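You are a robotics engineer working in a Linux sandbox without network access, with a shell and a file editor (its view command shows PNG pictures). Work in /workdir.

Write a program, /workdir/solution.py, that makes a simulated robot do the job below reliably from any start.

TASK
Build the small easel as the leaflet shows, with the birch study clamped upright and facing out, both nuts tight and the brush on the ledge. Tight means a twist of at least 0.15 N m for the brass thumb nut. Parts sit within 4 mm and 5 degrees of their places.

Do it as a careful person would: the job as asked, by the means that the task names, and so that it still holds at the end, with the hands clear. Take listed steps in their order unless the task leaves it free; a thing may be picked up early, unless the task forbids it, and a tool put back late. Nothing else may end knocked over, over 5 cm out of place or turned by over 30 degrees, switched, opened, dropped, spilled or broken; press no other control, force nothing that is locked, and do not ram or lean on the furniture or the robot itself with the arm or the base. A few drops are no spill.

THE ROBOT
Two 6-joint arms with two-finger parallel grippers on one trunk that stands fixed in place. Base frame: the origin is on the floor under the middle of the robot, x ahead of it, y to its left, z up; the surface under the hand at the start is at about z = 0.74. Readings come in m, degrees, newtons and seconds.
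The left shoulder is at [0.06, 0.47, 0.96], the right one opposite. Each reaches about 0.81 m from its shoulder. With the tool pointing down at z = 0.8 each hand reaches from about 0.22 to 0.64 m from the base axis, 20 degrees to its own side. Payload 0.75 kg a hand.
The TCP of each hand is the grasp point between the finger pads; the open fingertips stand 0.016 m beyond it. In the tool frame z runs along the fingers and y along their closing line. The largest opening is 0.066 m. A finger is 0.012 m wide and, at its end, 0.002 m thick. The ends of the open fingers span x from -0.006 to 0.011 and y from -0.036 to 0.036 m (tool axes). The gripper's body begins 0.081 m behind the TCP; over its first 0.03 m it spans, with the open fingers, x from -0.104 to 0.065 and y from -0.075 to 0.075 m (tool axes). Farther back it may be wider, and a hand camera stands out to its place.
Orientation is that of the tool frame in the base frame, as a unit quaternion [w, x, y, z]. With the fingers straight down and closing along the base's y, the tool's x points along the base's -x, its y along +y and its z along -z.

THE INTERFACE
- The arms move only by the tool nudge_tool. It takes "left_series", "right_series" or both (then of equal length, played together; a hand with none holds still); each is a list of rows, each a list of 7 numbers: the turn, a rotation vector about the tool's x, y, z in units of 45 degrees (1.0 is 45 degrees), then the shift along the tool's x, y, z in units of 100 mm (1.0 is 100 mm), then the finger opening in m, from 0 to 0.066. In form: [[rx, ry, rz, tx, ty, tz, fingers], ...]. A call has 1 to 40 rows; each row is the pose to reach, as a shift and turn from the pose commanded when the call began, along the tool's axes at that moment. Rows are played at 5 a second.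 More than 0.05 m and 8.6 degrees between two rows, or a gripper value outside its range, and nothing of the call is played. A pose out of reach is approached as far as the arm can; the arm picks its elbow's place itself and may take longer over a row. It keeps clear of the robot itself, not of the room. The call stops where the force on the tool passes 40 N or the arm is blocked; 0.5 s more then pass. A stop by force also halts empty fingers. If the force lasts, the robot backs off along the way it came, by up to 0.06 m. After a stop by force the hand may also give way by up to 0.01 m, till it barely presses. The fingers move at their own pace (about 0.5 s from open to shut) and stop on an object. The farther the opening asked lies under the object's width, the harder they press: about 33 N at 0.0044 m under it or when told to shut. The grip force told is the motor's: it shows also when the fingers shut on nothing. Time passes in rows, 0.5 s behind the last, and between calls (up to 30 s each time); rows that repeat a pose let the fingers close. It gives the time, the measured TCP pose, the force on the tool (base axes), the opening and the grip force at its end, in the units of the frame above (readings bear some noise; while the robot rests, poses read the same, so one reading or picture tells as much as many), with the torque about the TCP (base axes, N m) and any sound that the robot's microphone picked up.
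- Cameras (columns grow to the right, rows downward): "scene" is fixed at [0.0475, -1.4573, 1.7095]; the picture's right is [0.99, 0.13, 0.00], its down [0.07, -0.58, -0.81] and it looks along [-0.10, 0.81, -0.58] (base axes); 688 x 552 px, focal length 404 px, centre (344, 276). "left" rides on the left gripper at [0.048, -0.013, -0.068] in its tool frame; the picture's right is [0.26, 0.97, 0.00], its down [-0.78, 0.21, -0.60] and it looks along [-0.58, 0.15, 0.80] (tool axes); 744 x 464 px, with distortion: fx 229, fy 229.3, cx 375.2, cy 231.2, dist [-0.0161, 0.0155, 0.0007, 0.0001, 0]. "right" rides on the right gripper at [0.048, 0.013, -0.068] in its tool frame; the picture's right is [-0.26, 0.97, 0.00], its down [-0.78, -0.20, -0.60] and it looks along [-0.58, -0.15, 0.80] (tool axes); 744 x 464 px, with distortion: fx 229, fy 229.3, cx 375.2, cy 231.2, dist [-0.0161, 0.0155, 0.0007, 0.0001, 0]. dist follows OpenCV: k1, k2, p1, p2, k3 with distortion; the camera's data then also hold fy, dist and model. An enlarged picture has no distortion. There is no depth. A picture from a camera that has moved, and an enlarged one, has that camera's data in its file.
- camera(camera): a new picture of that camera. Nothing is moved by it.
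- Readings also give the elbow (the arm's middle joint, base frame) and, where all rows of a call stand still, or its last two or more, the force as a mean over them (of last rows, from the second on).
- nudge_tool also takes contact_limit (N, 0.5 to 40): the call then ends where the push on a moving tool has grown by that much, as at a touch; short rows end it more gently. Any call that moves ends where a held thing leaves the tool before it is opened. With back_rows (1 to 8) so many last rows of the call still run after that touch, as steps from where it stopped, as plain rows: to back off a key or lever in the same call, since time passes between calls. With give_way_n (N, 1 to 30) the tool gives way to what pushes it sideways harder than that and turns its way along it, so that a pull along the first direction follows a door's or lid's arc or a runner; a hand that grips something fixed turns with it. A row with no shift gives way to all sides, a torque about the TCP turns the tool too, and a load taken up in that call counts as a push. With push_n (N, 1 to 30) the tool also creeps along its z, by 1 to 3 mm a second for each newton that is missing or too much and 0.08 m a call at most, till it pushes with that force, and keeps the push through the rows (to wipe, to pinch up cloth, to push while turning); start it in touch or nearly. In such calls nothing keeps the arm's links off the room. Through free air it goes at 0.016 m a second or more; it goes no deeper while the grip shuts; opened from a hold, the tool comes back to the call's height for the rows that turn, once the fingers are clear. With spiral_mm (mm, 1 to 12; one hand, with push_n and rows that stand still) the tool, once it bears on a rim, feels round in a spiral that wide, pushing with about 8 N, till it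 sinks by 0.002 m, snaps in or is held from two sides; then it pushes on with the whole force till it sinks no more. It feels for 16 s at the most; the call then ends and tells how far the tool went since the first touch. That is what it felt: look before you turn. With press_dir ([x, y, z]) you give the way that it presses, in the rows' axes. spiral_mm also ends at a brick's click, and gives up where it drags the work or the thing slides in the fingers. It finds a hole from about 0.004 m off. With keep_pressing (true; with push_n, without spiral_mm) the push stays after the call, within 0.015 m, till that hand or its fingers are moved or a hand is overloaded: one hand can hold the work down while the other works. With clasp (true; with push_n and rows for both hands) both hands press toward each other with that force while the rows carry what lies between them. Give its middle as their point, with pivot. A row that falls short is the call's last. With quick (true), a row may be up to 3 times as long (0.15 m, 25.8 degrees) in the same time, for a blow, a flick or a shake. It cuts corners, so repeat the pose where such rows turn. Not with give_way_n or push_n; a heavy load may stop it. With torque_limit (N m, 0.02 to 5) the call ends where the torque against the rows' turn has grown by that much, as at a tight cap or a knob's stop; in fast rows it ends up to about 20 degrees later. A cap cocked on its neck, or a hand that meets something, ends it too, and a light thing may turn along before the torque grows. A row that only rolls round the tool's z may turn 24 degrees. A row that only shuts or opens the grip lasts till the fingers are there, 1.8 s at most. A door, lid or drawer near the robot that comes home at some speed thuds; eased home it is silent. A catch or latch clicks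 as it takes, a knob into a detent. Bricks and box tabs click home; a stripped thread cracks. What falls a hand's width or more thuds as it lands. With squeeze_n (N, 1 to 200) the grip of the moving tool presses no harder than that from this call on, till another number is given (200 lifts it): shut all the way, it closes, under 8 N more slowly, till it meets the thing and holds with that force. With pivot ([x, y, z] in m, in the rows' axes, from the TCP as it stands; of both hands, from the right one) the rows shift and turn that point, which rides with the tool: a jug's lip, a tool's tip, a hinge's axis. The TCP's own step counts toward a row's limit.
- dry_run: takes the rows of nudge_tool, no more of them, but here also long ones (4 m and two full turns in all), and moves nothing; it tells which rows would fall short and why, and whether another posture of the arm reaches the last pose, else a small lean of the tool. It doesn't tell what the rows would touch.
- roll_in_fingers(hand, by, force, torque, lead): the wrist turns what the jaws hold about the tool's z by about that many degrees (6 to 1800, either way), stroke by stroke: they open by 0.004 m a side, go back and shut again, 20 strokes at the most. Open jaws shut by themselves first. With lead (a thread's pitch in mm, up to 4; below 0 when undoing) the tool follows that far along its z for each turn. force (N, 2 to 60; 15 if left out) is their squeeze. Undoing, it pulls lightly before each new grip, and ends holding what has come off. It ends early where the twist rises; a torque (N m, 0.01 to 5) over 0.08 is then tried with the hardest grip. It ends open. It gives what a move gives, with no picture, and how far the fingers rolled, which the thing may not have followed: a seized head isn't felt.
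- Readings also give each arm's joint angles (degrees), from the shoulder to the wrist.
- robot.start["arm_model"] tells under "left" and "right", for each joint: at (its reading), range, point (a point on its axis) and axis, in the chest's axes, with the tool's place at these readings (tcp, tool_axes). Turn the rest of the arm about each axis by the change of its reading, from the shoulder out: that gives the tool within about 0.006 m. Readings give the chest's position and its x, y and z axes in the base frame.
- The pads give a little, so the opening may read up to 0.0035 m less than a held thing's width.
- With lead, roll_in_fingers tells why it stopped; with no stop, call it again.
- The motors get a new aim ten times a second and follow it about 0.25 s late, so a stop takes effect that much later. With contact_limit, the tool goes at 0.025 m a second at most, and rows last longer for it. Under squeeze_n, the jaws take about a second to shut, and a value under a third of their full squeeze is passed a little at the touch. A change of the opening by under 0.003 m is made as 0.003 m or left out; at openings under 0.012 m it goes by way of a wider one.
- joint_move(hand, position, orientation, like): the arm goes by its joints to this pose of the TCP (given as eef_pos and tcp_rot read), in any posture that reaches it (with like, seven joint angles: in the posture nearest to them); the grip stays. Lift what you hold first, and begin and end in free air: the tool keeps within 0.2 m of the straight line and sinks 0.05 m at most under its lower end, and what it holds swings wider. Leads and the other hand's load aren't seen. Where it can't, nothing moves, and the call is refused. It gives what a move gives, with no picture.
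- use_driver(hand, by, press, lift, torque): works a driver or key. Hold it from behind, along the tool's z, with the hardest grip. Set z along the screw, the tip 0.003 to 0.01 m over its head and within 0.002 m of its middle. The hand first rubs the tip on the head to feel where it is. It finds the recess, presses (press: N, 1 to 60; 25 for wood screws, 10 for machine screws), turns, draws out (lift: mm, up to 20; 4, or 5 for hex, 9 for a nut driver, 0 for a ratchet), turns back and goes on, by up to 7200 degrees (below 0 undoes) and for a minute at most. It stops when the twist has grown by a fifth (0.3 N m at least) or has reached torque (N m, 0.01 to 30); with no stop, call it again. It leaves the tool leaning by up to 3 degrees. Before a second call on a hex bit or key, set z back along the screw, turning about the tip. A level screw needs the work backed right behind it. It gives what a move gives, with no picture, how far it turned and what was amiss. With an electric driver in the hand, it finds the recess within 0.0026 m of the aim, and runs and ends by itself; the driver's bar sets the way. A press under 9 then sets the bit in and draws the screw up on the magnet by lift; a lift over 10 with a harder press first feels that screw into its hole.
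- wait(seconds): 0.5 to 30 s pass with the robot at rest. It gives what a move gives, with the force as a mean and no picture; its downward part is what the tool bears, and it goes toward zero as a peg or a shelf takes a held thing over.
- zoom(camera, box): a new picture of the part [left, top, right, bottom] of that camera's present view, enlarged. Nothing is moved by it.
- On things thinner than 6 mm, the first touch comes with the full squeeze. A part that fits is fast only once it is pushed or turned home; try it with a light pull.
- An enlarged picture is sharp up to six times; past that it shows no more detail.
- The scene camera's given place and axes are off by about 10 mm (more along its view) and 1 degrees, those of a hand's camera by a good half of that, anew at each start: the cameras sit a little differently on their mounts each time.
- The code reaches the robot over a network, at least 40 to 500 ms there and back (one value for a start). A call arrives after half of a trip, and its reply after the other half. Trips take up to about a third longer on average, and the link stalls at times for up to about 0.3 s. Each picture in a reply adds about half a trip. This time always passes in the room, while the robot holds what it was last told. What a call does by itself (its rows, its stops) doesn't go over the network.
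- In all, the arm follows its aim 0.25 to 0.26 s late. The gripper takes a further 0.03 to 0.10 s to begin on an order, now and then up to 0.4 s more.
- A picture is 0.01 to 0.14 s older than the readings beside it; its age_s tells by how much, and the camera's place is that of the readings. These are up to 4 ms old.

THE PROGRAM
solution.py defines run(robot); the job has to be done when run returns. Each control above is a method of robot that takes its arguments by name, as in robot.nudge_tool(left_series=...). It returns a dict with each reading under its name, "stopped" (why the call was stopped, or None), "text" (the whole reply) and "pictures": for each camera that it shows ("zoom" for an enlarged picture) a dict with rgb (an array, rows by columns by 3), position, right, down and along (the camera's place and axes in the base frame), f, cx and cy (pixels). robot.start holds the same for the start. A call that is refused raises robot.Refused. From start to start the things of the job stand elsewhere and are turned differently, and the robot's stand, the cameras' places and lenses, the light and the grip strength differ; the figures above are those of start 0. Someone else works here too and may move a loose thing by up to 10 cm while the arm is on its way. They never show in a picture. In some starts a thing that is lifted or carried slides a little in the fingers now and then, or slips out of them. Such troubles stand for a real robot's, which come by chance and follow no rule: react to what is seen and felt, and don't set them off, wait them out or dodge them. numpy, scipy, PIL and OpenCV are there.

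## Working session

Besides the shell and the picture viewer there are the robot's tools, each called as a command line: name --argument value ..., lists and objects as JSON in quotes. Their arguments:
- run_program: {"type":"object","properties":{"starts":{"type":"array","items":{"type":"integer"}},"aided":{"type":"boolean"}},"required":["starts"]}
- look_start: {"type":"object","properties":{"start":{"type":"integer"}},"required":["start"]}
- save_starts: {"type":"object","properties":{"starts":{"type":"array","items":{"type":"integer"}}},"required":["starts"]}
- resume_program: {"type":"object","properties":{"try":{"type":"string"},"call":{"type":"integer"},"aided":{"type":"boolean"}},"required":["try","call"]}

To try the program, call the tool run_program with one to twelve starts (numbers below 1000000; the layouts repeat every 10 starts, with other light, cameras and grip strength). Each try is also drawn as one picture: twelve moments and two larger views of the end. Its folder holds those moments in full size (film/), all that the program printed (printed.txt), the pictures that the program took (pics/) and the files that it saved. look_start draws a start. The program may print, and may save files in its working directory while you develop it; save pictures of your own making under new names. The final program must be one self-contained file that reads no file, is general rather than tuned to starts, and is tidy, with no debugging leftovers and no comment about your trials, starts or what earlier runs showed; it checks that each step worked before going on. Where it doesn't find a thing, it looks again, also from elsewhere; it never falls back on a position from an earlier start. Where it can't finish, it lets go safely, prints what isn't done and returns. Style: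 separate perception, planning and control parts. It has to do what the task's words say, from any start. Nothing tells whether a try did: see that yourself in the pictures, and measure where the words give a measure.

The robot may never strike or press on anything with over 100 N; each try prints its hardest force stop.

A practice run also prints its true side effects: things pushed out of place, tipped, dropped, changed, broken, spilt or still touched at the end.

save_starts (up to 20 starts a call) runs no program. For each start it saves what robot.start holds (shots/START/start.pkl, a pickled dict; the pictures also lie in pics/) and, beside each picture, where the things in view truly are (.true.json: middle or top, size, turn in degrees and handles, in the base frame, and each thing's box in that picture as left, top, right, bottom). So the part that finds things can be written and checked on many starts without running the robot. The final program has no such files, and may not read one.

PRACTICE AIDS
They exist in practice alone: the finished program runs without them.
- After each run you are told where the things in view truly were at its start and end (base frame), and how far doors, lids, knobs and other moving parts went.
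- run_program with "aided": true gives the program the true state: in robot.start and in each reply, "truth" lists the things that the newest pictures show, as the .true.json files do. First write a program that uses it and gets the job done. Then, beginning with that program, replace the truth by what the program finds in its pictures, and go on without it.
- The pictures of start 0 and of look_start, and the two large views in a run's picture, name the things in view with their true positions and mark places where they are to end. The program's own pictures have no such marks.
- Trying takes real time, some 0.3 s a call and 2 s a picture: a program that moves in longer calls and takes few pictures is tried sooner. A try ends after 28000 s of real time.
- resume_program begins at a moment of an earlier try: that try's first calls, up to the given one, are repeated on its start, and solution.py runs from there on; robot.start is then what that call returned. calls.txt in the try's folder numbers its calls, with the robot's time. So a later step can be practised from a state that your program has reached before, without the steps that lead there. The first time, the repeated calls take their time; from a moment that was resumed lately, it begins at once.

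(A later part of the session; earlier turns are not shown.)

```bash
cd /workdir; cat src/k_planner.py
```

```text
# ============================================================================
# PLANNING 3: the next step that brings a part nearer to its seat, and where to watch from
# ============================================================================

# action: "seat", "hand over" or "lay". place: the part's pose at the end of it. grasp: that of the other hand.
Step = collections.namedtuple("Step", "action cost place grasp")
RESTING = {side: np.array([shift(x, sign * y, z) @ ry(180) for x, y, z in ((0.3, 0.43, 1.06), (0.3, 0.55, 1.1), (0.38, 0.45, 1.13))])
           for side, sign in zip(SIDES, (1, -1))}


class Planner:
    def __init__(self, tracker):
        self.tracker, self.rng = tracker, np.random.default_rng(0)
        self.setbacks, self.tried = collections.Counter(), collections.defaultdict(list)

    def scenery(self, without=()):
        """The bodies of the room and of all parts that no hand holds."""
        tracker = self.tracker
        bodies = [(ROBOT_AND_TABLE, tracker.place("trunk"))]
        if tracker.knows("board"):
            bodies.append((BEYOND_BOARD, tracker.place("board")))
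        free = [name for name in tracker.parts() if name not in without and tracker.parent[name] not in SIDES]
        return bodies + [(shape_of(name), tracker.place(name)) for name in free]

    def arm(self, side, angles=None):
        """The bodies of an arm and of what it holds."""
        tracker = self.tracker
        bodies = arm_bodies(tracker.linkage(side), side, tracker.angles(side) if angles is None else angles, tracker.opening[side])
        return bodies + [(shape_of(name), bodies[-1][1] @ tracker.local[name]) for name in tracker.children(side)]

    def space(self, side, bodies):
        """The room for an arm with what it holds."""
        name = self.tracker.held(side)
        return Space(self.tracker.linkage(side), side, bodies, name and (shape_of(name), self.tracker.local[name]))

    def stand_off(self, side, tool, opening):
        """How far back along the fingers from a pose of the tool the hand is clear of things, or as clear as it gets."""
        backs, space = STAND_OFF + 0.015 * np.arange(6), self.space(side, self.scenery() + self.arm(OTHER[side]))
        postures = space.linkage.solve(np.array([tool @ shift(z=-back) for back in backs]))
        gaps, within = np.full(len(backs), -FAR), np.isfinite(postures).all(axis=1)
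        if not within[0]:
            return STAND_OFF / 2
        gaps[within] = space.gaps(postures[within], opening)
        usable = np.minimum.accumulate(gaps) > min(gaps[0] - 0.002, 0.004)
        return backs[np.where(usable, np.minimum(gaps, PATH_GAP + 0.004) - 0.05 * backs, -1).argmax()]

    def route(self, side, goal, gap=-0.002):
        space, opening = self.space(side, self.scenery() + self.arm(OTHER[side])), self.tracker.opening[side]
        return space.route(self.tracker.angles(side), goal, opening, self.rng) if space.gaps(goal[None], opening)[0] > gap else None

    def costs(self, side, name, grasps, places, lift=EZ * LIFT, without=()):
        """For each grasp and place, the cost of taking the part from there or of setting it down.
        In the grasp that it is held in, or when no other way was found, the fingers may just touch something."""
        if not len(grasps) or not len(places):
            return np.full((len(grasps), max(1, len(places))), np.inf)
        lines = lines_of(np.array(places), grasps, lift)
        space = Space(self.tracker.linkage(side), side, self.scenery((name, *without)))
        gap = -0.001 if self.setbacks["no way"] or len(grasps) == 1 and self.tracker.parent[name] == side else WORK_GAP
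        cost = space.cost_along(lines.reshape(-1, *lines.shape[2:]), np.repeat(grasps.openings, len(places)), gap)
        return cost.reshape(len(grasps), len(places)) + ((grasps.twists(kind(name), np.array(places)) / 0.08) ** 2 if lift.any() else 0)

    # ---- seats

    def easel(self):
        return self.tracker.place("base") @ SOCKETS

    def seats(self, name):
        """The poses in the room, all alike, of the first seat for this kind of part that is still free."""
        tracker, fitting = self.tracker, FITTINGS_OF[kind(name)]
        taken = [tracker.place(other)[:3, 3] for other in tracker.children("base") if kind(other) == kind(name) and other != name]
        seats = [self.easel() @ seat for seat in fitting.seats]
        seat = next(seat for seat in seats if all(np.linalg.norm(seat[:3, 3] - spot) > 0.03 for spot in taken))
        return seat @ np.array(fitting.alike)

    def way_up(self, name):
        """The way from a seat, for each unit of height. The brush comes in at a slant, as it rolls off the lower finger."""
        return self.easel()[:3, :3] @ (EZ - 0.4 * EX * (name == "brush"))

    def over_seat(self, name, seat, height):
        """The pose at a height over a seat (in the base's axes), with the part's holes round the posts as they really stand."""
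        tracker = self.tracker
        place, holes, crossings = shift(*self.way_up(name) * height) @ tracker.place("base") @ seat, [], []
        for post in self.posts(name, seat, height):
            relative = inv(place) @ tracker.place(post)
            crossings.append(relative[:2, 3] - relative[:2, 2] * relative[2, 3] / relative[2, 2])
            holes.append((0, POST_GAP * round(crossings[-1][1] / POST_GAP)))
        if not holes:
            return place
        holes, misses = np.array(holes), np.array(crossings) - holes
        yaw = -(holes[:, 1] @ misses[:, 0]) / (holes[:, 1] @ holes[:, 1] + 1e-9)
        return place @ shift(*misses.mean(axis=0)) @ rz(np.degrees(yaw))

    def offsets(self, name, seat):
        """Where a part's tips are from their way down to a seat, and how high above it, in the sockets' axes."""
        tips, axes = np.outer(FITTINGS_OF[kind(name)].tips, EY), self.easel()[:3, :3]
        now = apply(self.tracker.place(name), tips)
        height = ((now - apply(self.over_seat(name, seat, 0), tips)) @ axes)[:, 2].mean()
        return (now - apply(self.over_seat(name, seat, height), tips)) @ axes + height * EZ

    def progress(self, name):
        """Tells whether a part is "seated", has "entered" its way down and stuck, or is "loose"."""
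        place, fitting = self.tracker.place(name), FITTINGS_OF[kind(name)]
        seat = min(self.seats(name), key=lambda seat: np.dot(apart(seat, place), (1000, 1)))
        offsets, turned = self.offsets(name, inv(self.tracker.place("base")) @ seat), apart(seat, place)[1]
        aside, height = np.abs(offsets[:, :2]).max(), offsets[:, 2].max()
        if aside < 0.004 and height < 0.0035 + fitting.drop * (kind(name) == "nut") and turned < 7:
            return "seated"
        return "entered" if aside < 0.008 and height < fitting.gates[0] + 0.003 and turned < 15 else "loose"

    def approach(self, name):
        """From where a part comes to its seat, as a shift in the room."""
        aside = self.easel()[:3, :3] @ (-0.03, 0, 0.01) * (name == "study")
        return shift(*aside + self.way_up(name) * FITTINGS_OF[kind(name)].top)

    def posts(self, name, seat, height=0.0):
        """The posts that guide a part at a height over its seat (in the base's axes). The rail meets the mast before the studs."""
        tracker = self.tracker
        wanted = {"ledge": "upright", "rail": "mast" if height > 0.035 else "upright", "nut": "upright", "clamp": "mast"}.get(kind(name))
        posts = [post for post in tracker.children("base") if kind(post) == wanted]
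        return [post for post in posts if kind(name) != "nut" or abs(tracker.local[post][1, 3] - seat[1, 3]) < 0.03]

    def seating_costs(self, side, name, grasps):
        """For each grasp and each of the seat's poses. A pose of the hand that has been tried in vain costs more."""
        fitting, seats = FITTINGS_OF[kind(name)], self.seats(name)
        seats = self.over_seat(name, inv(self.tracker.place("base")) @ seats[0], 0) @ inv(seats[0]) @ seats
        drop = self.way_up(name) * fitting.drop
        extra = awkwardness(name, grasps)
        costs, usable = extra[:, None] + 10 * np.abs(np.array(fitting.alike)[:, 1, 3]), np.isfinite(extra)
        costs[usable] += self.costs(side, name, grasps[usable], shift(*drop) @ seats, self.approach(name)[:3, 3] - drop)
        for tool in self.tried[name] if kind(name) != "nut" else ():
            costs += 1.5 * np.all(np.abs(seats @ grasps.poses[:, None] - tool)[..., :3, 2:] < (0.25, 0.015), axis=(2, 3))
        return costs

    def final_grasps(self, name):
        """For each arm the best grasps in which it can seat the part."""
        grasps = grasps_of(kind(name))
        return {side: grasps.best(self.seating_costs(side, name, grasps).min(axis=1), 400) for side in SIDES}

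    # ---- steps with a part in the hand: each gives, for the best of some grasps, its index and the Step

    def seat(self, side, name, grasps, finals):
        costs = self.seating_costs(side, name, grasps) + grasps.costs[:, None]
        index, seat = np.unravel_index(costs.argmin(), costs.shape)
        return index, Step("seat", costs[index, seat], self.seats(name)[seat], None)

    def hand_over(self, side, name, grasps, finals):
        best = 0, Step("hand over", np.inf, None, None)
        for rank, index in enumerate(grasps.varied(30)):
            if grasps.costs[index] < best[1].cost - 0.5 and (rank < 14 or best[1].place is None):
                step = self.meeting(side, name, grasps[index], finals[OTHER[side]])
                best = min(best, (index, step), key=lambda entry: entry[1].cost)
        return best

    def meeting(self, side, name, grasp, wanted):
        """A pose in the air at which the other hand can take the part in one of the wanted grasps."""
        tracker, other, none = self.tracker, OTHER[side], Step("hand over", np.inf, None, None)
        if not len(wanted):
            return none
        backs = np.array([shift(z=-back) for back in (0, STAND_OFF / 2, STAND_OFF)])
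        giving = grasp.poses[0] @ backs
        giver = Obstacles([(shape, tool) for tool in giving for shape in (HANDS[side], finger_blocks(round(1000 * grasp.openings[0])))])
        gaps = np.min([giver.hand_gaps(other, wanted.poses @ back, wanted.openings, 0.025) for back in backs], axis=0)
        wanted = wanted.best(np.where(gaps > 0.008, 0.01 / np.maximum(gaps, 0.008) - 0.3, np.inf), 24)
        if not len(wanted):
            return none
        turns = Rotation.random(2500, random_state=self.rng).as_matrix()
        middles = self.rng.uniform((0.28, -0.16, 0.93), (0.52, 0.16, 1.18), (len(turns), 3))
        places = poses(turns, middles - turns @ shape_of(name).centre)
        own = tracker.linkage(side).solve(places[:, None] @ giving)
        free = np.isfinite(own).all(axis=(1, 2))
        places, own = places[free], own[free]
        theirs = tracker.linkage(other).solve(places[:, None, None] @ wanted.poses[:, None] @ backs)
        costs = wanted.costs + strain(theirs).max(axis=2) + strain(own).max(axis=1)[:, None]
        costs += np.nan_to_num(self.way(other, theirs[:, :, 0]) + self.way(side, own[:, :1]))
        scenery = self.scenery((name,))
        for flat in np.argsort(costs, axis=None)[:60]:
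            at, index = np.unravel_index(flat, costs.shape)
            if not np.isfinite(costs[at, index]):
                break
            arms = {side: (own[at], grasp.openings[0]), other: (theirs[at, index], wanted.openings[index])}
            gaps = [Obstacles(scenery).gaps_of(shape_of(name), places[at:at + 1])[0] - 0.02]
            for arm, (angles, opening) in arms.items():
                facing = arm_bodies(tracker.linkage(OTHER[arm]), OTHER[arm], arms[OTHER[arm]][0][0], arms[OTHER[arm]][1])
                load = shape_of(name), inv(grasp.poses[0] if arm == side else wanted.poses[index])
                gaps.append(Space(tracker.linkage(arm), arm, facing).gaps(angles, opening).min() - 0.007)
                gaps.append(Space(tracker.linkage(arm), arm, scenery, load).gaps(angles, opening).min() - PATH_GAP)
            if min(gaps) > 0:
                return Step("hand over", grasp.costs[0] + costs[at, index], places[at], wanted[index])
        return none

    def way(self, side, angles):
        """A small cost for the way that an arm has to go."""
        return 0.3 * np.abs(angles - self.tracker.angles(side)) @ LEVERS

    def spots(self, name, way, count=2500):
        """Free poses on the board at which the part could be laid."""
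        board, shape = self.tracker.place("board"), shape_of(name)
        if name == "study":
            return board @ HOLDER[None]
        points = apply(board, np.c_[self.rng.uniform(-BOARD_HALF, BOARD_HALF, (count, 2)), np.zeros(count)])
        yaws = poses(spin(2, self.rng.uniform(0, 360, count)), points * [1, 1, 0])
        places = yaws @ laid(name, way)
        corners = np.einsum("nij,cj->nci", (inv(board) @ places)[:, :2], np.c_[shape.corners.reshape(-1, 3), np.ones(8 * len(shape.corners))])
        places = places[np.all(np.abs(corners) < BOARD_HALF - 0.012, axis=(1, 2))]
        others = [body for body in self.scenery((name, "board")) if body[0] is not ROBOT_AND_TABLE] + [(FITTINGS, board)]
        return places[Obstacles(others).gaps_of(shape, places, 0.025) > 0.018]

    def strains(self, side, grasps, places):
        """For each place, the least cost of reaching it in one of some grasps, whatever is in the way."""
        return (strain(self.tracker.linkage(side).solve(places[:, None] @ grasps.poses)) + grasps.costs).min(axis=1, initial=np.inf)

    def lay_for(self, side, name, grasps, takers, spots, count=250):
        """Laying the part on one of some spots, from which an arm can take it in one of its grasps (takers).
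        Only so many spots are checked for room, those first that the arms reach best."""
        none, alike = (0, Step("lay", np.inf, None, None)), np.array([move for move in FITTINGS_OF[kind(name)].alike if not move[:3, 3].any()])
        if not len(spots):
            return none
        slants = ((spots[0] @ alike)[:, 2, :3] @ grasps.poses[:, :3, 2].T).min(axis=0)
        tried = np.argsort(grasps.costs + 10 * np.maximum(slants + 0.7, 0))[:80 if len(alike) < 3 else 12]
        own = np.min([self.strains(side, grasps[tried], spots @ move) for move in alike], axis=0)
        hopes = own + np.min([self.strains(arm, wanted, spots) for arm, wanted in takers.items()], axis=0)
        best = np.argsort(hopes)[:min(count, np.isfinite(hopes).sum())]
        if not len(best):
            return none
        later = np.min([(self.costs(arm, name, wanted, spots[best]) + wanted.costs[:, None]).min(axis=0, initial=np.inf)
                        for arm, wanted in takers.items()], axis=0)
        good = np.argsort(later + own[best])[:min(120, 12000 // (len(tried) * len(alike)))]
        places = (spots[best[good], None] @ alike).reshape(-1, 4, 4)
        costs = self.costs(side, name, grasps[tried], places) + grasps.costs[tried, None] + np.repeat(later[good], len(alike))
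        index, spot = np.unravel_index(costs.argmin(), costs.shape)
        return tried[index], Step("lay", costs[index, spot], places[spot], None)

    def lay(self, side, name, grasps, finals):
        takers = {arm: wanted[self.spread_out(wanted, 24)] for arm, wanted in finals.items()}
        return self.lay_for(side, name, grasps, takers, self.spots(name, WAYS_TO_LIE[kind(name)][0]))

    def spread_out(self, grasps, count):
        return self.rng.permutation(min(len(grasps), 4 * count))[:count]

    def lay_aside(self, side, name, grasps, finals, allowed=None):
        """Laying the part the usual way up where the other arm, or failing that this one, gets at it easily."""
        spots = self.spots(name, WAYS_TO_LIE[kind(name)][0])
        if allowed and len(spots):
            spots = spots[:400][allowed(spots[:400])]
        sample = self.from_above(name, laid(name, WAYS_TO_LIE[kind(name)][0]))
        takers = {OTHER[side]: sample, side: Grasps(sample.poses, sample.widths, sample.costs + (0.5 if allowed else 3))}
        return self.lay_for(side, name, grasps, takers, spots)

    def lay_over(self, side, name, grasps, finals):
        """Laying the part another way up, from which an arm can take it so as to lay it the usual way."""
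        usual, *others = WAYS_TO_LIE[kind(name)]
        takers = dict.fromkeys(SIDES, self.from_above(name, laid(name, usual), 150))
        options = [self.lay_for(side, name, grasps, takers, self.spots(name, way)[:300], 100) for way in others]
        return min(options, key=lambda option: option[1].cost, default=(0, Step("lay", np.inf, None, None)))

    def hand_back(self, side, name, grasps, finals):
        """Handing the part over so that it can be laid down, for a fresh start."""
        grasps_above = self.from_above(name, laid(name, WAYS_TO_LIE[kind(name)][0]), 400)
        return self.hand_over(side, name, grasps, {OTHER[side]: grasps_above.best(self.rng.uniform(0, 1, len(grasps_above)), 400)})

    def ways_down(self):
        """The kinds of step that bring a part back onto the board."""
        return self.lay_aside, self.hand_back, self.lay_over

    def choose(self, name, options, steps=None):
        """The simplest kind of step that is open to some arm in one of its grasps (options), at the least cost."""
        finals, best = self.final_grasps(name), None
        for extra, step_with in enumerate(steps or (self.seat, self.hand_over, self.lay, *self.ways_down())):
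            if best and (best[0] < extra + 1.5 or extra > 2 and self.setbacks[best[3].action] < 2):
                break
            for side, grasps in options.items():
                if len(grasps):
                    index, step = step_with(side, name, grasps, finals)
                    cost = step.cost + extra + 1.2 * self.setbacks[step.action]
                    if cost < (best[0] if best else np.inf):
                        best = cost, side, grasps[index], step
        return best and best[1:]

    def first_step(self, name, steps=None):
        """The arm and the grasp that should take up a part, with the Step to follow; or None."""
        grasps, place = grasps_of(kind(name)), self.tracker.place(name)
        whim = self.rng.uniform(0, self.setbacks["pick up"], len(grasps))
        return self.choose(name, {side: grasps.best(self.costs(side, name, grasps, [place])[:, 0] + whim, 400) for side in SIDES}, steps)

    def next_step(self, name, steps=None):
        """The same for a part that is held."""
        side = self.tracker.parent[name]
        grasp = Grasps([inv(self.tracker.local[name])], [self.tracker.opening[side]], [0.0])
        return self.choose(name, {side: grasp}, steps)

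    # ---- dragging

    def nut_costs(self, bases):
        """For each pose of the base, the strain of the arm that can best turn both nuts from above."""
        tools = np.array([[SOCKETS @ seat @ shift(z=height) @ rz(roll) @ ry(180) for seat in FITTINGS_OF["nut"].seats
                           for height in (0.01, 0.055)] for roll in (0, 180)])
        strains = [strain(self.tracker.linkage(side).solve(bases[:, None, None] @ tools)) for side in SIDES]
        return np.maximum(2 * np.min(strains, axis=(0, 2)).max(axis=1), 0.2)

    def lane(self, home, goal_costs):
        """Poses along which the easel can be dragged over the board to the best goal. All have the heading of home."""
        tracker, step = self.tracker, 0.006
        cells = np.stack(np.meshgrid(np.arange(-22, 6), np.arange(-44, 45)), axis=-1).reshape(-1, 2)
        places = home @ poses(np.tile(np.eye(3), (len(cells), 1, 1)), np.c_[cells * step, np.zeros(len(cells))])
        pads = np.array([apply_each(inv(tracker.place("board")) @ places, np.r_[pad, 0]) for pad in rectangle(0, 0, 0.07, 0.116)])
        inside = (BOARD_HALF - np.abs(pads[..., :2])).min(axis=(0, 2))
        loose = [(shape_of(name), tracker.place(name)) for name in tracker.children("room") if name not in ("base", "board")]
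        gaps = Obstacles(loose + [(FITTINGS, tracker.place("board"))]).gaps_of(SHAPES["base"], places)
        prices = 1 + (0.015 / np.maximum(np.minimum(gaps, inside), 0.001)) ** 2
        pairs = cKDTree(cells).query_pairs(2.3, output_type="ndarray")
        lengths = np.linalg.norm(np.diff(cells[pairs], axis=1)[:, 0], axis=1) * step * prices[pairs].mean(axis=1)
        start = np.linalg.norm(places[:, :3, 3] - tracker.place("base")[:3, 3], axis=1).argmin()
        ways, before = dijkstra(coo_matrix((lengths, pairs.T), (len(cells),) * 2), False, start, return_predecessors=True)
        costs = 3 * ways + goal_costs(places) + 0.1 * prices
        chain = [costs.argmin() if np.isfinite(costs.min()) else start]
        while chain[-1] != start:
            chain.append(before[chain[-1]])
        return places[chain[::-1]]

    def foresee(self):
        """A planner for the time when the finished frame has been dragged to where its nuts are turned; and the lane to there."""
        tracker = copy.deepcopy(self.tracker)
        later, home = Planner(tracker), tracker.place("base")
        for name in FRAME:
            tracker.add(name, "base", inv(home) @ later.seats(name)[0], np.zeros((6, 6)))
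        lane = later.lane(home, later.nut_costs)
        tracker.local["base"] = lane[-1]
        return later, lane

    def from_above(self, name, place, count=60):
        """A sample of the grasps that come from above on a part that lies so."""
        every = grasps_of(kind(name))
        steep = every[(place @ every.poses)[:, 2, 2] < -0.6]
        return steep[self.rng.permutation(len(steep))[:count]]

    def handy(self, name, places):
        """For some poses of a part that lie the same way up, whether an arm gets at it easily."""
        grasps = self.from_above(name, places[0])
        return np.min([self.costs(side, name, grasps, places).min(axis=0) for side in SIDES], axis=0) < 0.5

    def grasp_along(self, name, places):
        """The arm and the grasp that can drag a part through the most of some poses, and through how many; or None.
        Pulling is preferred, as the study tends to creep on an easel that is pushed."""
        every, start, riders, options = grasps_of(name, dragged=True), self.tracker.place(name), self.tracker.children(name), []
        pushing = every.poses[:, 1, 3] * (inv(start) @ places[-1])[1, 3] < 0
        for side in SIDES:
            liking = 1.5 * pushing + self.rng.uniform(0, self.setbacks["drag"], len(every))
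            grasps = every.best(self.costs(side, name, every, [start], np.zeros(3))[:, 0] + liking, 3000 // len(places))
            costs = np.maximum.accumulate(self.costs(side, name, grasps, places, np.zeros(3), riders), axis=1) + grasps.costs[:, None]
            costs += np.linspace(6, 0, len(places)) - 1.5 * (np.arange(len(places)) == len(places) - 1)
            if np.isfinite(costs).any():
                index, last = np.unravel_index(costs.argmin(), costs.shape)
                options.append((costs[index, last], side, grasps[index], last + 1))
        return min(options, key=lambda option: option[0])[1:] if options else None

    # ---- views

    def cameras(self, side, foci, distances, elevations, pitches, count=1500):
        """Camera poses within reach that have a focus so far above the picture's middle; their postures and costs."""
        rng, mount = self.rng, self.tracker.local[side + " camera"]
        around = spin(2, rng.uniform(0, 360, count)) @ spin(1, 90 + rng.uniform(*elevations, count))
        turns = around @ spin(2, rng.uniform(0, 360, count)) @ spin(0, -rng.uniform(*pitches, count))
        cameras = poses(turns, rng.choice(foci, count) - around[:, :, 2] * rng.uniform(*distances, (count, 1)))
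        angles = self.tracker.linkage(side).solve(cameras @ inv(mount))
        within = np.isfinite(angles).all(axis=1)
        return cameras[within], angles[within], strain(angles[within]) + self.way(side, angles[within])

    def free_among(self, side, angles, costs, bodies, count):
        """The indices of the cheapest postures that keep clear of some bodies."""
        order = np.argsort(costs)[:4 * count]
        return order[self.space(side, bodies).gaps(angles[order], self.tracker.opening[side]) > PATH_GAP + 0.006][:count]

    def overview(self, side, points, wants, shown):
        """High postures, the best first, that show most of some points by how much each is wanted; and that amount.
        shown tells for points in the camera's axes whether they are in its open view."""
        cameras, angles, costs = self.cameras(side, points[wants > 0.2 * wants.max()], (0.25, 0.46), (50, 90), (0, 35), 2500)
        local = np.einsum("npi,nij->npj", points - cameras[:, None, :3, 3], cameras[:, :3, :3])
        sharpness = ramp((cameras[:, 2, 3, None] - BOARD_TOP) / (local ** 2).sum(axis=2), 0.8, 2.2)
        gains = (shown(local) * sharpness) @ wants * (cameras[:, 2, 3] > BOARD_TOP + 0.24) / (1 + 0.3 * costs)
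        best = self.free_among(side, angles, -gains, self.scenery(), 5)
        return angles[best], gains[best].max(initial=0)

    def view(self, side, focus, subjects, distances=(0.12, 0.32), elevations=(5, 80), busy=(), used=()):
        """Postures, the best first, from which a camera sees the edges of some bodies (subjects) near the focus.
        They keep clear of the busy bodies, and differ from the camera positions already used."""
        bodies = self.scenery() + self.arm(OTHER[side])
        cameras, angles, costs = self.cameras(side, [focus], distances, elevations, (20, 33))
        best = self.free_among(side, angles, costs, bodies + list(busy), 70)
        cameras, angles, costs = cameras[best], angles[best], costs[best]
        solids = [solid for shape, place in bodies[2:] for solid in shape.solids_at(place)]
        for k, eye in enumerate(cameras[:, :3, 3]):
            costs[k] += 6 * np.linalg.norm(eye - focus) + sum(max(0, 2 - angle_between(eye - focus, old - focus) / 25) for old in used)
            moved = [(np.c_[planes[:, :3], planes[:, 3] - planes[:, :3] @ eye], centre - eye, radius) for planes, centre, radius in solids]
            for shape, place in subjects:
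                points, _, _, seen = shape.contour(apply(inv(place), eye))
                points = apply(place, points)
                near = np.argsort(np.linalg.norm(points - focus, axis=1))[:400:4]
                lengths = np.linalg.norm(np.cross(unit(points[near] - eye), shape.direction[near] @ place[:3, :3].T), axis=1)
                costs[k] -= 1.5 * np.log((lengths * (seen[near] & ~hidden(points[near] - eye, moved))).mean() + 0.02)
        return angles[np.argsort(costs)]
```

```bash
cd /workdir; cat src/f_tracker.py src/m_arm.py; cat dev/ed.py; cat dev/t61.py; cat dev/lg.sh
```

```text
# ============================================================================
# PERCEPTION 2: keeping track of the parts and of the arms' own errors
# ============================================================================

JOINT_ERROR = np.array([0.8, 0.8, 0.8, 2.0, 1.5, 2.0])
WOBBLE = spread(0.35, 0.08)
FIT_FLOOR = spread(0.12, 0.07)


class Tracker:
    """A Kalman filter over a tree of poses. Each arm is a chain of root, joints, tool (named by its side)
    and camera. A part hangs on the room, on the base or on the tool that holds it."""

    def __init__(self, chest):
        self.parent, self.local, self.slot, self.lever, self.lost = {}, {}, {}, {}, {}
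        self.covariance = np.zeros((0, 0))
        self.readings = {side: np.zeros(6) for side in SIDES}
        self.offsets = {side: np.zeros(6) for side in SIDES}
        self.opening = {side: FULLY_OPEN for side in SIDES}
        self.add("trunk", "room", shift(*chest), spread((0.1, 0.1, 8), 0.05))
        for side in SIDES:
            self.add(side + " root", "trunk", SHOULDERS[side], spread(3, 0.25))
            self.add(side + " joints", side + " root", np.eye(4), np.diag(np.radians(JOINT_ERROR) ** 2))
            self.add(side, side + " joints", np.eye(4), WOBBLE)
            self.add(side + " camera", side, MOUNTS[side], spread((3.5, 3.5, 6), 0.6))

    def add(self, name, parent, local, covariance):
        """Enters a pose, and forgets what was known of it."""
        if name not in self.slot:
            self.slot[name] = slice(len(self.covariance), len(self.covariance) + 6)
            self.covariance = np.pad(self.covariance, (0, 6))
        slot = self.slot[name]
        self.covariance[slot], self.covariance[:, slot] = 0, 0
        self.covariance[slot, slot] = covariance
        self.parent[name], self.local[name] = parent, local
        self.lost.pop(name, None)

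    def forget(self, name):
        """A part is not where it was. The easel counts as in the way there till it has been found."""
        if self.knows(name):
            self.lost[name] = self.place(name)
            if name != "base":
                del self.parent[name]

    def knows(self, name):
        return name in self.parent and name not in self.lost

    def parts(self):
        return [name for name in self.parent if kind(name) in SHAPES]

    def children(self, parent):
        return [name for name in self.parts() if self.parent[name] == parent]

    def held(self, side):
        return next(iter(self.children(side)), None)

    def place(self, name):
        return np.eye(4) if name == "room" else self.place(self.parent[name]) @ self.local[name]

    def angles(self, side):
        """The true joint angles."""
        return self.readings[side] + self.offsets[side]

    def linkage(self, side):
        return Linkage(self.place(side + " root"))

    def slope(self, name):
        """The twist of a pose for each error in the filter."""
        if name == "room":
            return np.zeros((6, len(self.covariance)))
        slope = adjoint(inv(self.local[name])) @ self.slope(self.parent[name])
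        slope[:, self.slot[name]] += self.lever.get(name, np.eye(6))
        return slope

    def between(self, frame, name):
        """The pose of name in the axes of frame, and its slope."""
        relative = inv(self.place(frame)) @ self.place(name)
        return relative, self.slope(name) - adjoint(inv(relative)) @ self.slope(frame)

    def belief(self, frame, name):
        """The pose of name in the axes of frame, and its covariance."""
        relative, slope = self.between(frame, name)
        return relative, slope @ self.covariance @ slope.T

    def attach(self, name, parent):
        self.local[name], slope = self.between(parent, name)
        change = np.eye(len(self.covariance))
        change[self.slot[name]] = slope
        self.parent[name], self.covariance = parent, change @ self.covariance @ change.T

    def loosen(self, name, covariance):
        self.covariance[self.slot[name], self.slot[name]] += covariance

    def moved(self, side, readings):
        """Takes new joint readings. The tool's small unexplained error fades as the arm moves on."""
        keep, slot = np.exp(-np.sqrt(np.abs(readings - self.readings[side]).max() / 25)), self.slot[side]
        self.covariance[slot] *= keep
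        self.covariance[:, slot] *= keep
        self.loosen(side, (1 - keep ** 2) * WOBBLE)
        self.local[side], self.readings[side] = blend(np.eye(4), self.local[side], keep), readings
        self.bend(side)

    def bend(self, side):
        self.local[side + " joints"], self.lever[side + " joints"] = ARM.tool(self.angles(side)), ARM.jacobian(self.angles(side))

    def step(self, change):
        for name in self.parent:
            if name in self.lever:
                self.offsets[kind(name)] += np.degrees(change[self.slot[name]])
                self.bend(kind(name))
            else:
                self.local[name] = self.local[name] @ from_twist(change[self.slot[name]])

    def correct(self, frame, name, place, information, pull=np.zeros(6)):
        """Takes a measurement of name in the axes of frame. Its cost for a twist t
        from place is t @ information @ t / 2 - pull @ t."""
        total = np.zeros(len(self.covariance))
        for _ in range(3):
            relative, slope = self.between(frame, name)
            miss = to_twist(inv(place) @ relative) - slope @ total
            gain = self.covariance @ slope.T @ np.linalg.inv(np.eye(6) + information @ slope @ self.covariance @ slope.T)
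            change = gain @ (pull - information @ miss) - total
            self.step(change)
            total += change
        self.covariance = self.covariance - gain @ information @ slope @ self.covariance
        self.covariance = (self.covariance + self.covariance.T) / 2

    def take(self, frame, name, fit):
        """Takes a Fit, trusting it no further than FIT_FLOOR."""
        soften = np.linalg.inv(np.eye(6) + fit.information @ FIT_FLOOR)
        self.correct(frame, name, fit.place, soften @ fit.information, soften @ fit.pull)

    def assume(self, frame, name, place, covariance, axes=np.eye(4)):
        """Takes it that name lies at place, within a covariance given in axes (a pose in those of name)."""
        back = adjoint(inv(axes))
        self.correct(frame, name, place, back.T @ np.linalg.inv(covariance) @ back)


# ============================================================================
# CONTROL 1: bringing a soft arm to where it is wanted
# ============================================================================

JOINT_SIGNS = {"left": np.array([-1, 1, 1, -1, 1, -1]), "right": np.ones(6)}
STIFFNESS = np.array([2, 4.2, 3.9, 1.4, 2, 0.2])
FAST, SLOW, CREEP = 0.033, 0.012, 0.004
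BLOCKED = 0.007


class Trouble(Exception):
    """A step did not work."""


class Missing(Trouble):
    """A search of the whole board did not show a part."""


class Lag:
    """By how much each joint's command must lead its reading: the joint sags under the arm's
    weight, and friction holds it back. Three gains of each joint are learnt as the arm moves."""

    SAG = np.array([0, 0.152, 0.14, 0.75, 0.42, 0])
    PLAY, PLAY_UNDER_LOAD = np.array([0.3, 0.2, 0.15, 0.12, 0.07, 0.27]), np.array([0, 0.065, 0.075, 0.08, 0, 0])
    NOISE = np.array([0.06, 0.13, 0.22, 0.17, 0.16, 0.2])
    USUAL, DOUBT = np.array([0.0, 1.0, 1.0]), np.array([0.05, 0.1, 0.2])

    def __init__(self):
        self.gains = np.tile(self.USUAL, (6, 1))
        self.covariance = np.tile(np.diag(self.DOUBT) ** 2, (6, 1, 1))

    def terms(self, weight, direction):
        return np.c_[np.ones(6), -self.SAG * weight, direction * (self.PLAY + self.PLAY_UNDER_LOAD * np.abs(weight))]

    def expected(self, weight, direction):
        return (self.terms(weight, direction) * self.gains).sum(axis=1)

    def learn(self, weight, direction, lag, way):
        """Takes the lag that was left at the end of a free move, over which the joints went some way."""
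        terms = self.terms(weight, direction)
        miss = np.clip(lag - self.expected(weight, direction), -2 * self.NOISE, 2 * self.NOISE)
        for k in np.flatnonzero(np.abs(way) > 0.2):
            covariance = self.covariance[k] + np.diag(0.1 * self.DOUBT) ** 2
            gain = covariance @ terms[k] / (terms[k] @ covariance @ terms[k] + self.NOISE[k] ** 2)
            self.gains[k] = np.clip(self.gains[k] + gain * miss[k], self.USUAL - 3 * self.DOUBT, self.USUAL + 3 * self.DOUBT)
            self.covariance[k] = covariance - np.outer(gain, terms[k] @ covariance)


def read_pose(reply, side):
    return pose(Rotation.from_quat(np.roll(reply[side + "_tcp_rot"], -1)).as_matrix(), reply[side + "_eef_pos"])


def nominal_linkage(chest, side):
    return Linkage(shift(*np.round(chest, 3)) @ SHOULDERS[side])


def read_angles(reply, side):
    """The joint readings, made finer by the reading of the TCP."""
    linkage = nominal_linkage(reply["chest position"], side)
    angles = np.array(reply[side + "_joint angles"])[[0, 1, 3, 4, 5, 6]] * JOINT_SIGNS[side]
    slope, miss = linkage.jacobian(angles), to_twist(inv(linkage.tool(angles)) @ read_pose(reply, side))
    weighted = slope.T @ np.linalg.inv(spread(0.06, 0.05))
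    return angles + np.degrees(np.linalg.solve(weighted @ slope + np.eye(6) / np.radians(0.04) ** 2, weighted @ miss))


def paced(path, pace):
    """Postures along a path, one for each row. They begin gently, keep to the pace and end slowly."""
    tools, steps = ARM.tool(path), np.abs(np.diff(path, axis=0))
    lengths = np.array([max(far, turned * FAST / 6.6) for far, turned in map(apart, tools, tools[1:])])
    along = np.r_[0, np.cumsum(np.maximum(lengths, steps.max(axis=1) * FAST / 10) + 1e-9)]
    fine = np.linspace(0, along[-1], 400)
    speed = np.interp(fine, along, np.broadcast_to(pace, len(path)))
    speed = np.minimum.reduce([speed, 0.005 + 0.8 * fine, 0.0015 + 0.65 * (along[-1] - fine)])
    rows = np.r_[0, np.cumsum(np.diff(fine) / speed[1:])]
    marks = np.interp(np.linspace(0, rows[-1], 1 + int(np.ceil(rows[-1])))[1:], rows, fine)
    return np.array([np.interp(marks, along, joint) for joint in path.T]).T


class Arm:
    """Poses and postures given to an arm are true ones, as the tracker knows them."""

    def __init__(self, robot, tracker, side):
        self.robot, self.tracker, self.side, self.lag, self.partner = robot, tracker, side, Lag(), None
        self.nominal, self.direction, self.fingers = nominal_linkage(robot.start["chest position"], side), np.zeros(6), FULLY_OPEN
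        self.read(robot.start)
        self.command = read_pose(robot.start, side)

    def read(self, reply):
        self.reply = reply
        for side in SIDES:
            self.tracker.moved(side, read_angles(reply, side))
            self.tracker.opening[side] = float(np.clip(reply[side + "_width"], 0, FULLY_OPEN))

    def tool(self):
        return self.tracker.place(self.side)

    def solve(self, tools):
        return self.tracker.linkage(self.side).solve(tools @ inv(self.tracker.local[self.side]))

    def weight(self, angles):
        name = self.tracker.held(self.side)
        if name is None or kind(name) not in FITTINGS_OF:
            return ARM.weight(angles)
        return ARM.weight(angles, FITTINGS_OF[kind(name)].mass, middle_of(name, self.tracker.local[name]))

    def anchor(self):
        """Sets the commanded pose afresh, to where the arm bears on nothing, so that it is known exactly."""
        angles, self.direction = self.tracker.readings[self.side], np.zeros(6)
        self.command = self.nominal.tool(angles + self.lag.expected(self.weight(angles), self.direction))
        turned = np.roll(Rotation.from_matrix(self.command[:3, :3]).as_quat(), 1)
        with contextlib.suppress(self.robot.Refused):
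            self.read(self.robot.joint_move(hand=self.side, position=self.command[:3, 3].tolist(), orientation=turned.tolist(),
                                            like=list(self.reply[self.side + "_joint angles"])))

    def resume(self):
        """The robot has changed the commands of both arms by itself."""
        self.anchor()
        self.partner.anchor()

    def play(self, commands, **options):
        """Sends commanded poses as rows. Tells whether all of them were played."""
        rows = [self.command]
        for command in commands:
            far, turned = apart(rows[-1], command)
            count = int(np.ceil(max(far / 0.047, turned / 8.2, 0.5)))
            rows += [blend(rows[-1], command, (k + 1) / count) for k in range(count)]
        for start in range(1, len(rows), 40):
            steps = inv(self.command) @ np.array(rows[start:start + 40])
            series = [np.r_[turn_of(step) / 45, step[:3, 3] * 10, self.fingers].tolist() for step in steps]
            self.read(self.robot.nudge_tool(**{self.side + "_series": series}, **options))
            self.command = self.command @ steps[-1]
            if self.reply["stopped"] or "out of reach" in self.reply["text"]:
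                self.resume()
                return False
        return True

    def give(self, angles, force):
        """By how much the joints give way when the tool pushes with a force (room axes)."""
        return (force @ ARM.tool(angles)[:3, :3]) @ ARM.jacobian(angles)[:3] / STIFFNESS

    def follow(self, path, pace, free=True, force=np.zeros(3), **options):
        """Moves along postures, leading each joint by its lag. Unless free, the tool may touch something or push with a force."""
        start = mark = self.tracker.readings[self.side]
        aims = []
        for wanted in paced(path - self.tracker.offsets[self.side], pace):
            moving = np.abs(wanted - mark) > 0.02
            self.direction, mark = np.where(moving, np.sign(wanted - mark), self.direction), np.where(moving, wanted, mark)
            aims.append(wanted + self.lag.expected(self.weight(wanted), self.direction) + self.give(wanted, force))
        done = self.play(self.nominal.tool(np.array(aims)), **options)
        if done and free:
            self.lag.learn(self.weight(wanted), self.direction, aims[-1] - self.tracker.readings[self.side], wanted - start)
        return done

    def line(self, target, pace=SLOW, free=True, **options):
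        """Moves the tool straight to a pose."""
        far, turned = apart(self.tool(), target)
        shares = np.linspace(0, 1, 2 + int(max(far / 0.008, turned / 3)))
        path = self.solve(np.array([blend(self.tool(), target, share) for share in shares]))
        path[0] = self.tracker.angles(self.side)
        if not np.isfinite(path).all():
            raise Trouble(f"the {self.side} arm cannot reach that far")
        return self.follow(path, pace, free, **options)

    def settle(self, target, tolerance, points=(PINCH,), loose=np.zeros(3)):
        """Moves to a pose in free air, and corrects till some points of the tool are within tolerance of theirs.
        Along the loose direction they may be four times as far off. Gives how far off they are. It does not keep pressing on an obstacle."""
        for attempt in range(5):
            misses = apply(target, points) - apply(self.tool(), points)
            miss = np.linalg.norm(misses - 0.75 * np.outer(misses @ loose, loose), axis=1).max()
            if attempt > 1 and miss > BLOCKED:
                self.relax()
            if miss < tolerance or attempt == 4 or attempt > 1 and miss > BLOCKED:
                return miss
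            if not self.line(target):
                raise Trouble(f"the {self.side} arm was stopped")

    def relax(self):
        """Lets the command follow the arm, so that it presses on nothing."""
        angles, self.direction = self.tracker.readings[self.side], np.zeros(6)
        self.play([self.nominal.tool(angles + self.lag.expected(self.weight(angles), self.direction))])

    def holds(self):
        """Waits for the fingers, and tells whether they are shut on something."""
        self.read(self.robot.wait(seconds=0.6))
        return self.fingers == 0 and self.tracker.opening[self.side] > 0.003

    def grip(self, opening):
        """Opens the fingers so far, or shuts them. Gives the opening that they then have."""
        before, self.fingers = self.fingers, float(np.clip(opening, 0, FULLY_OPEN))
        if self.fingers != before:
            self.play([self.command] * 2)
        return self.tracker.opening[self.side]


def sub(f,old,new,count=1):
    import glob
    p=glob.glob('/workdir/src/'+f+'*.py')[0] if '/' not in f else f; s=open(p).read()
    assert old in s,(f,old[:60]); open(p,'w').write(s.replace(old,new) if count==0 else s.replace(old,new,count))
def cut(f,a,b,new):
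    import glob
    p=glob.glob('/workdir/src/'+f+'*.py')[0] if '/' not in f else f; s=open(p).read()
    i=s.index(a); j=s.index(b,i+1) if b else len(s); open(p,'w').write(s[:i]+new+s[j:])
exec(open('dev/env.py').read())
run,name=sys.argv[1:3]; ims=[]
for n in map(int,sys.argv[3:]):
    side,pic,T=loadview(run,n); E=offline_eyes(T,pic); before=T.local[name].copy(); t=time.time()
    got=[]; take=T.take
    T.take=lambda f,nm,fit:(got.append(fit),take(f,nm,fit))
    ok=E.measure(side,pic,name,True)
    print(n,side,ok,len(E.slips(name)),'%.1fs'%(time.time()-t),got and '%.2f/%d s%.2f'%(got[0].quality,got[0].count,got[0].support),'pinch',apply(inv(T.local[name]),PINCH)*1e3,'moved',to_twist(inv(before)@T.local[name])*U)
    if got: ims.append(overlay(pic,[(got[0].outline,got[0].agree)],str(n)))
sheet(ims,"pics/m.png",3 if len(ims)>4 else 2,.75 if len(ims)>4 else 1)
#!/bin/bash
# lg.sh run from to [pattern to drop]
awk -v a=$2 -v b=$3 '$1>=a && $1<=b' /workdir/runs/$1*/log.txt | grep -v "CHECKP\|> find\|${4:-xxxx}" | sed 's/ \+/ /g; s/ \[\[.*//' | cut -d' ' -f2,4- | cut -c1-${W:-170}
```

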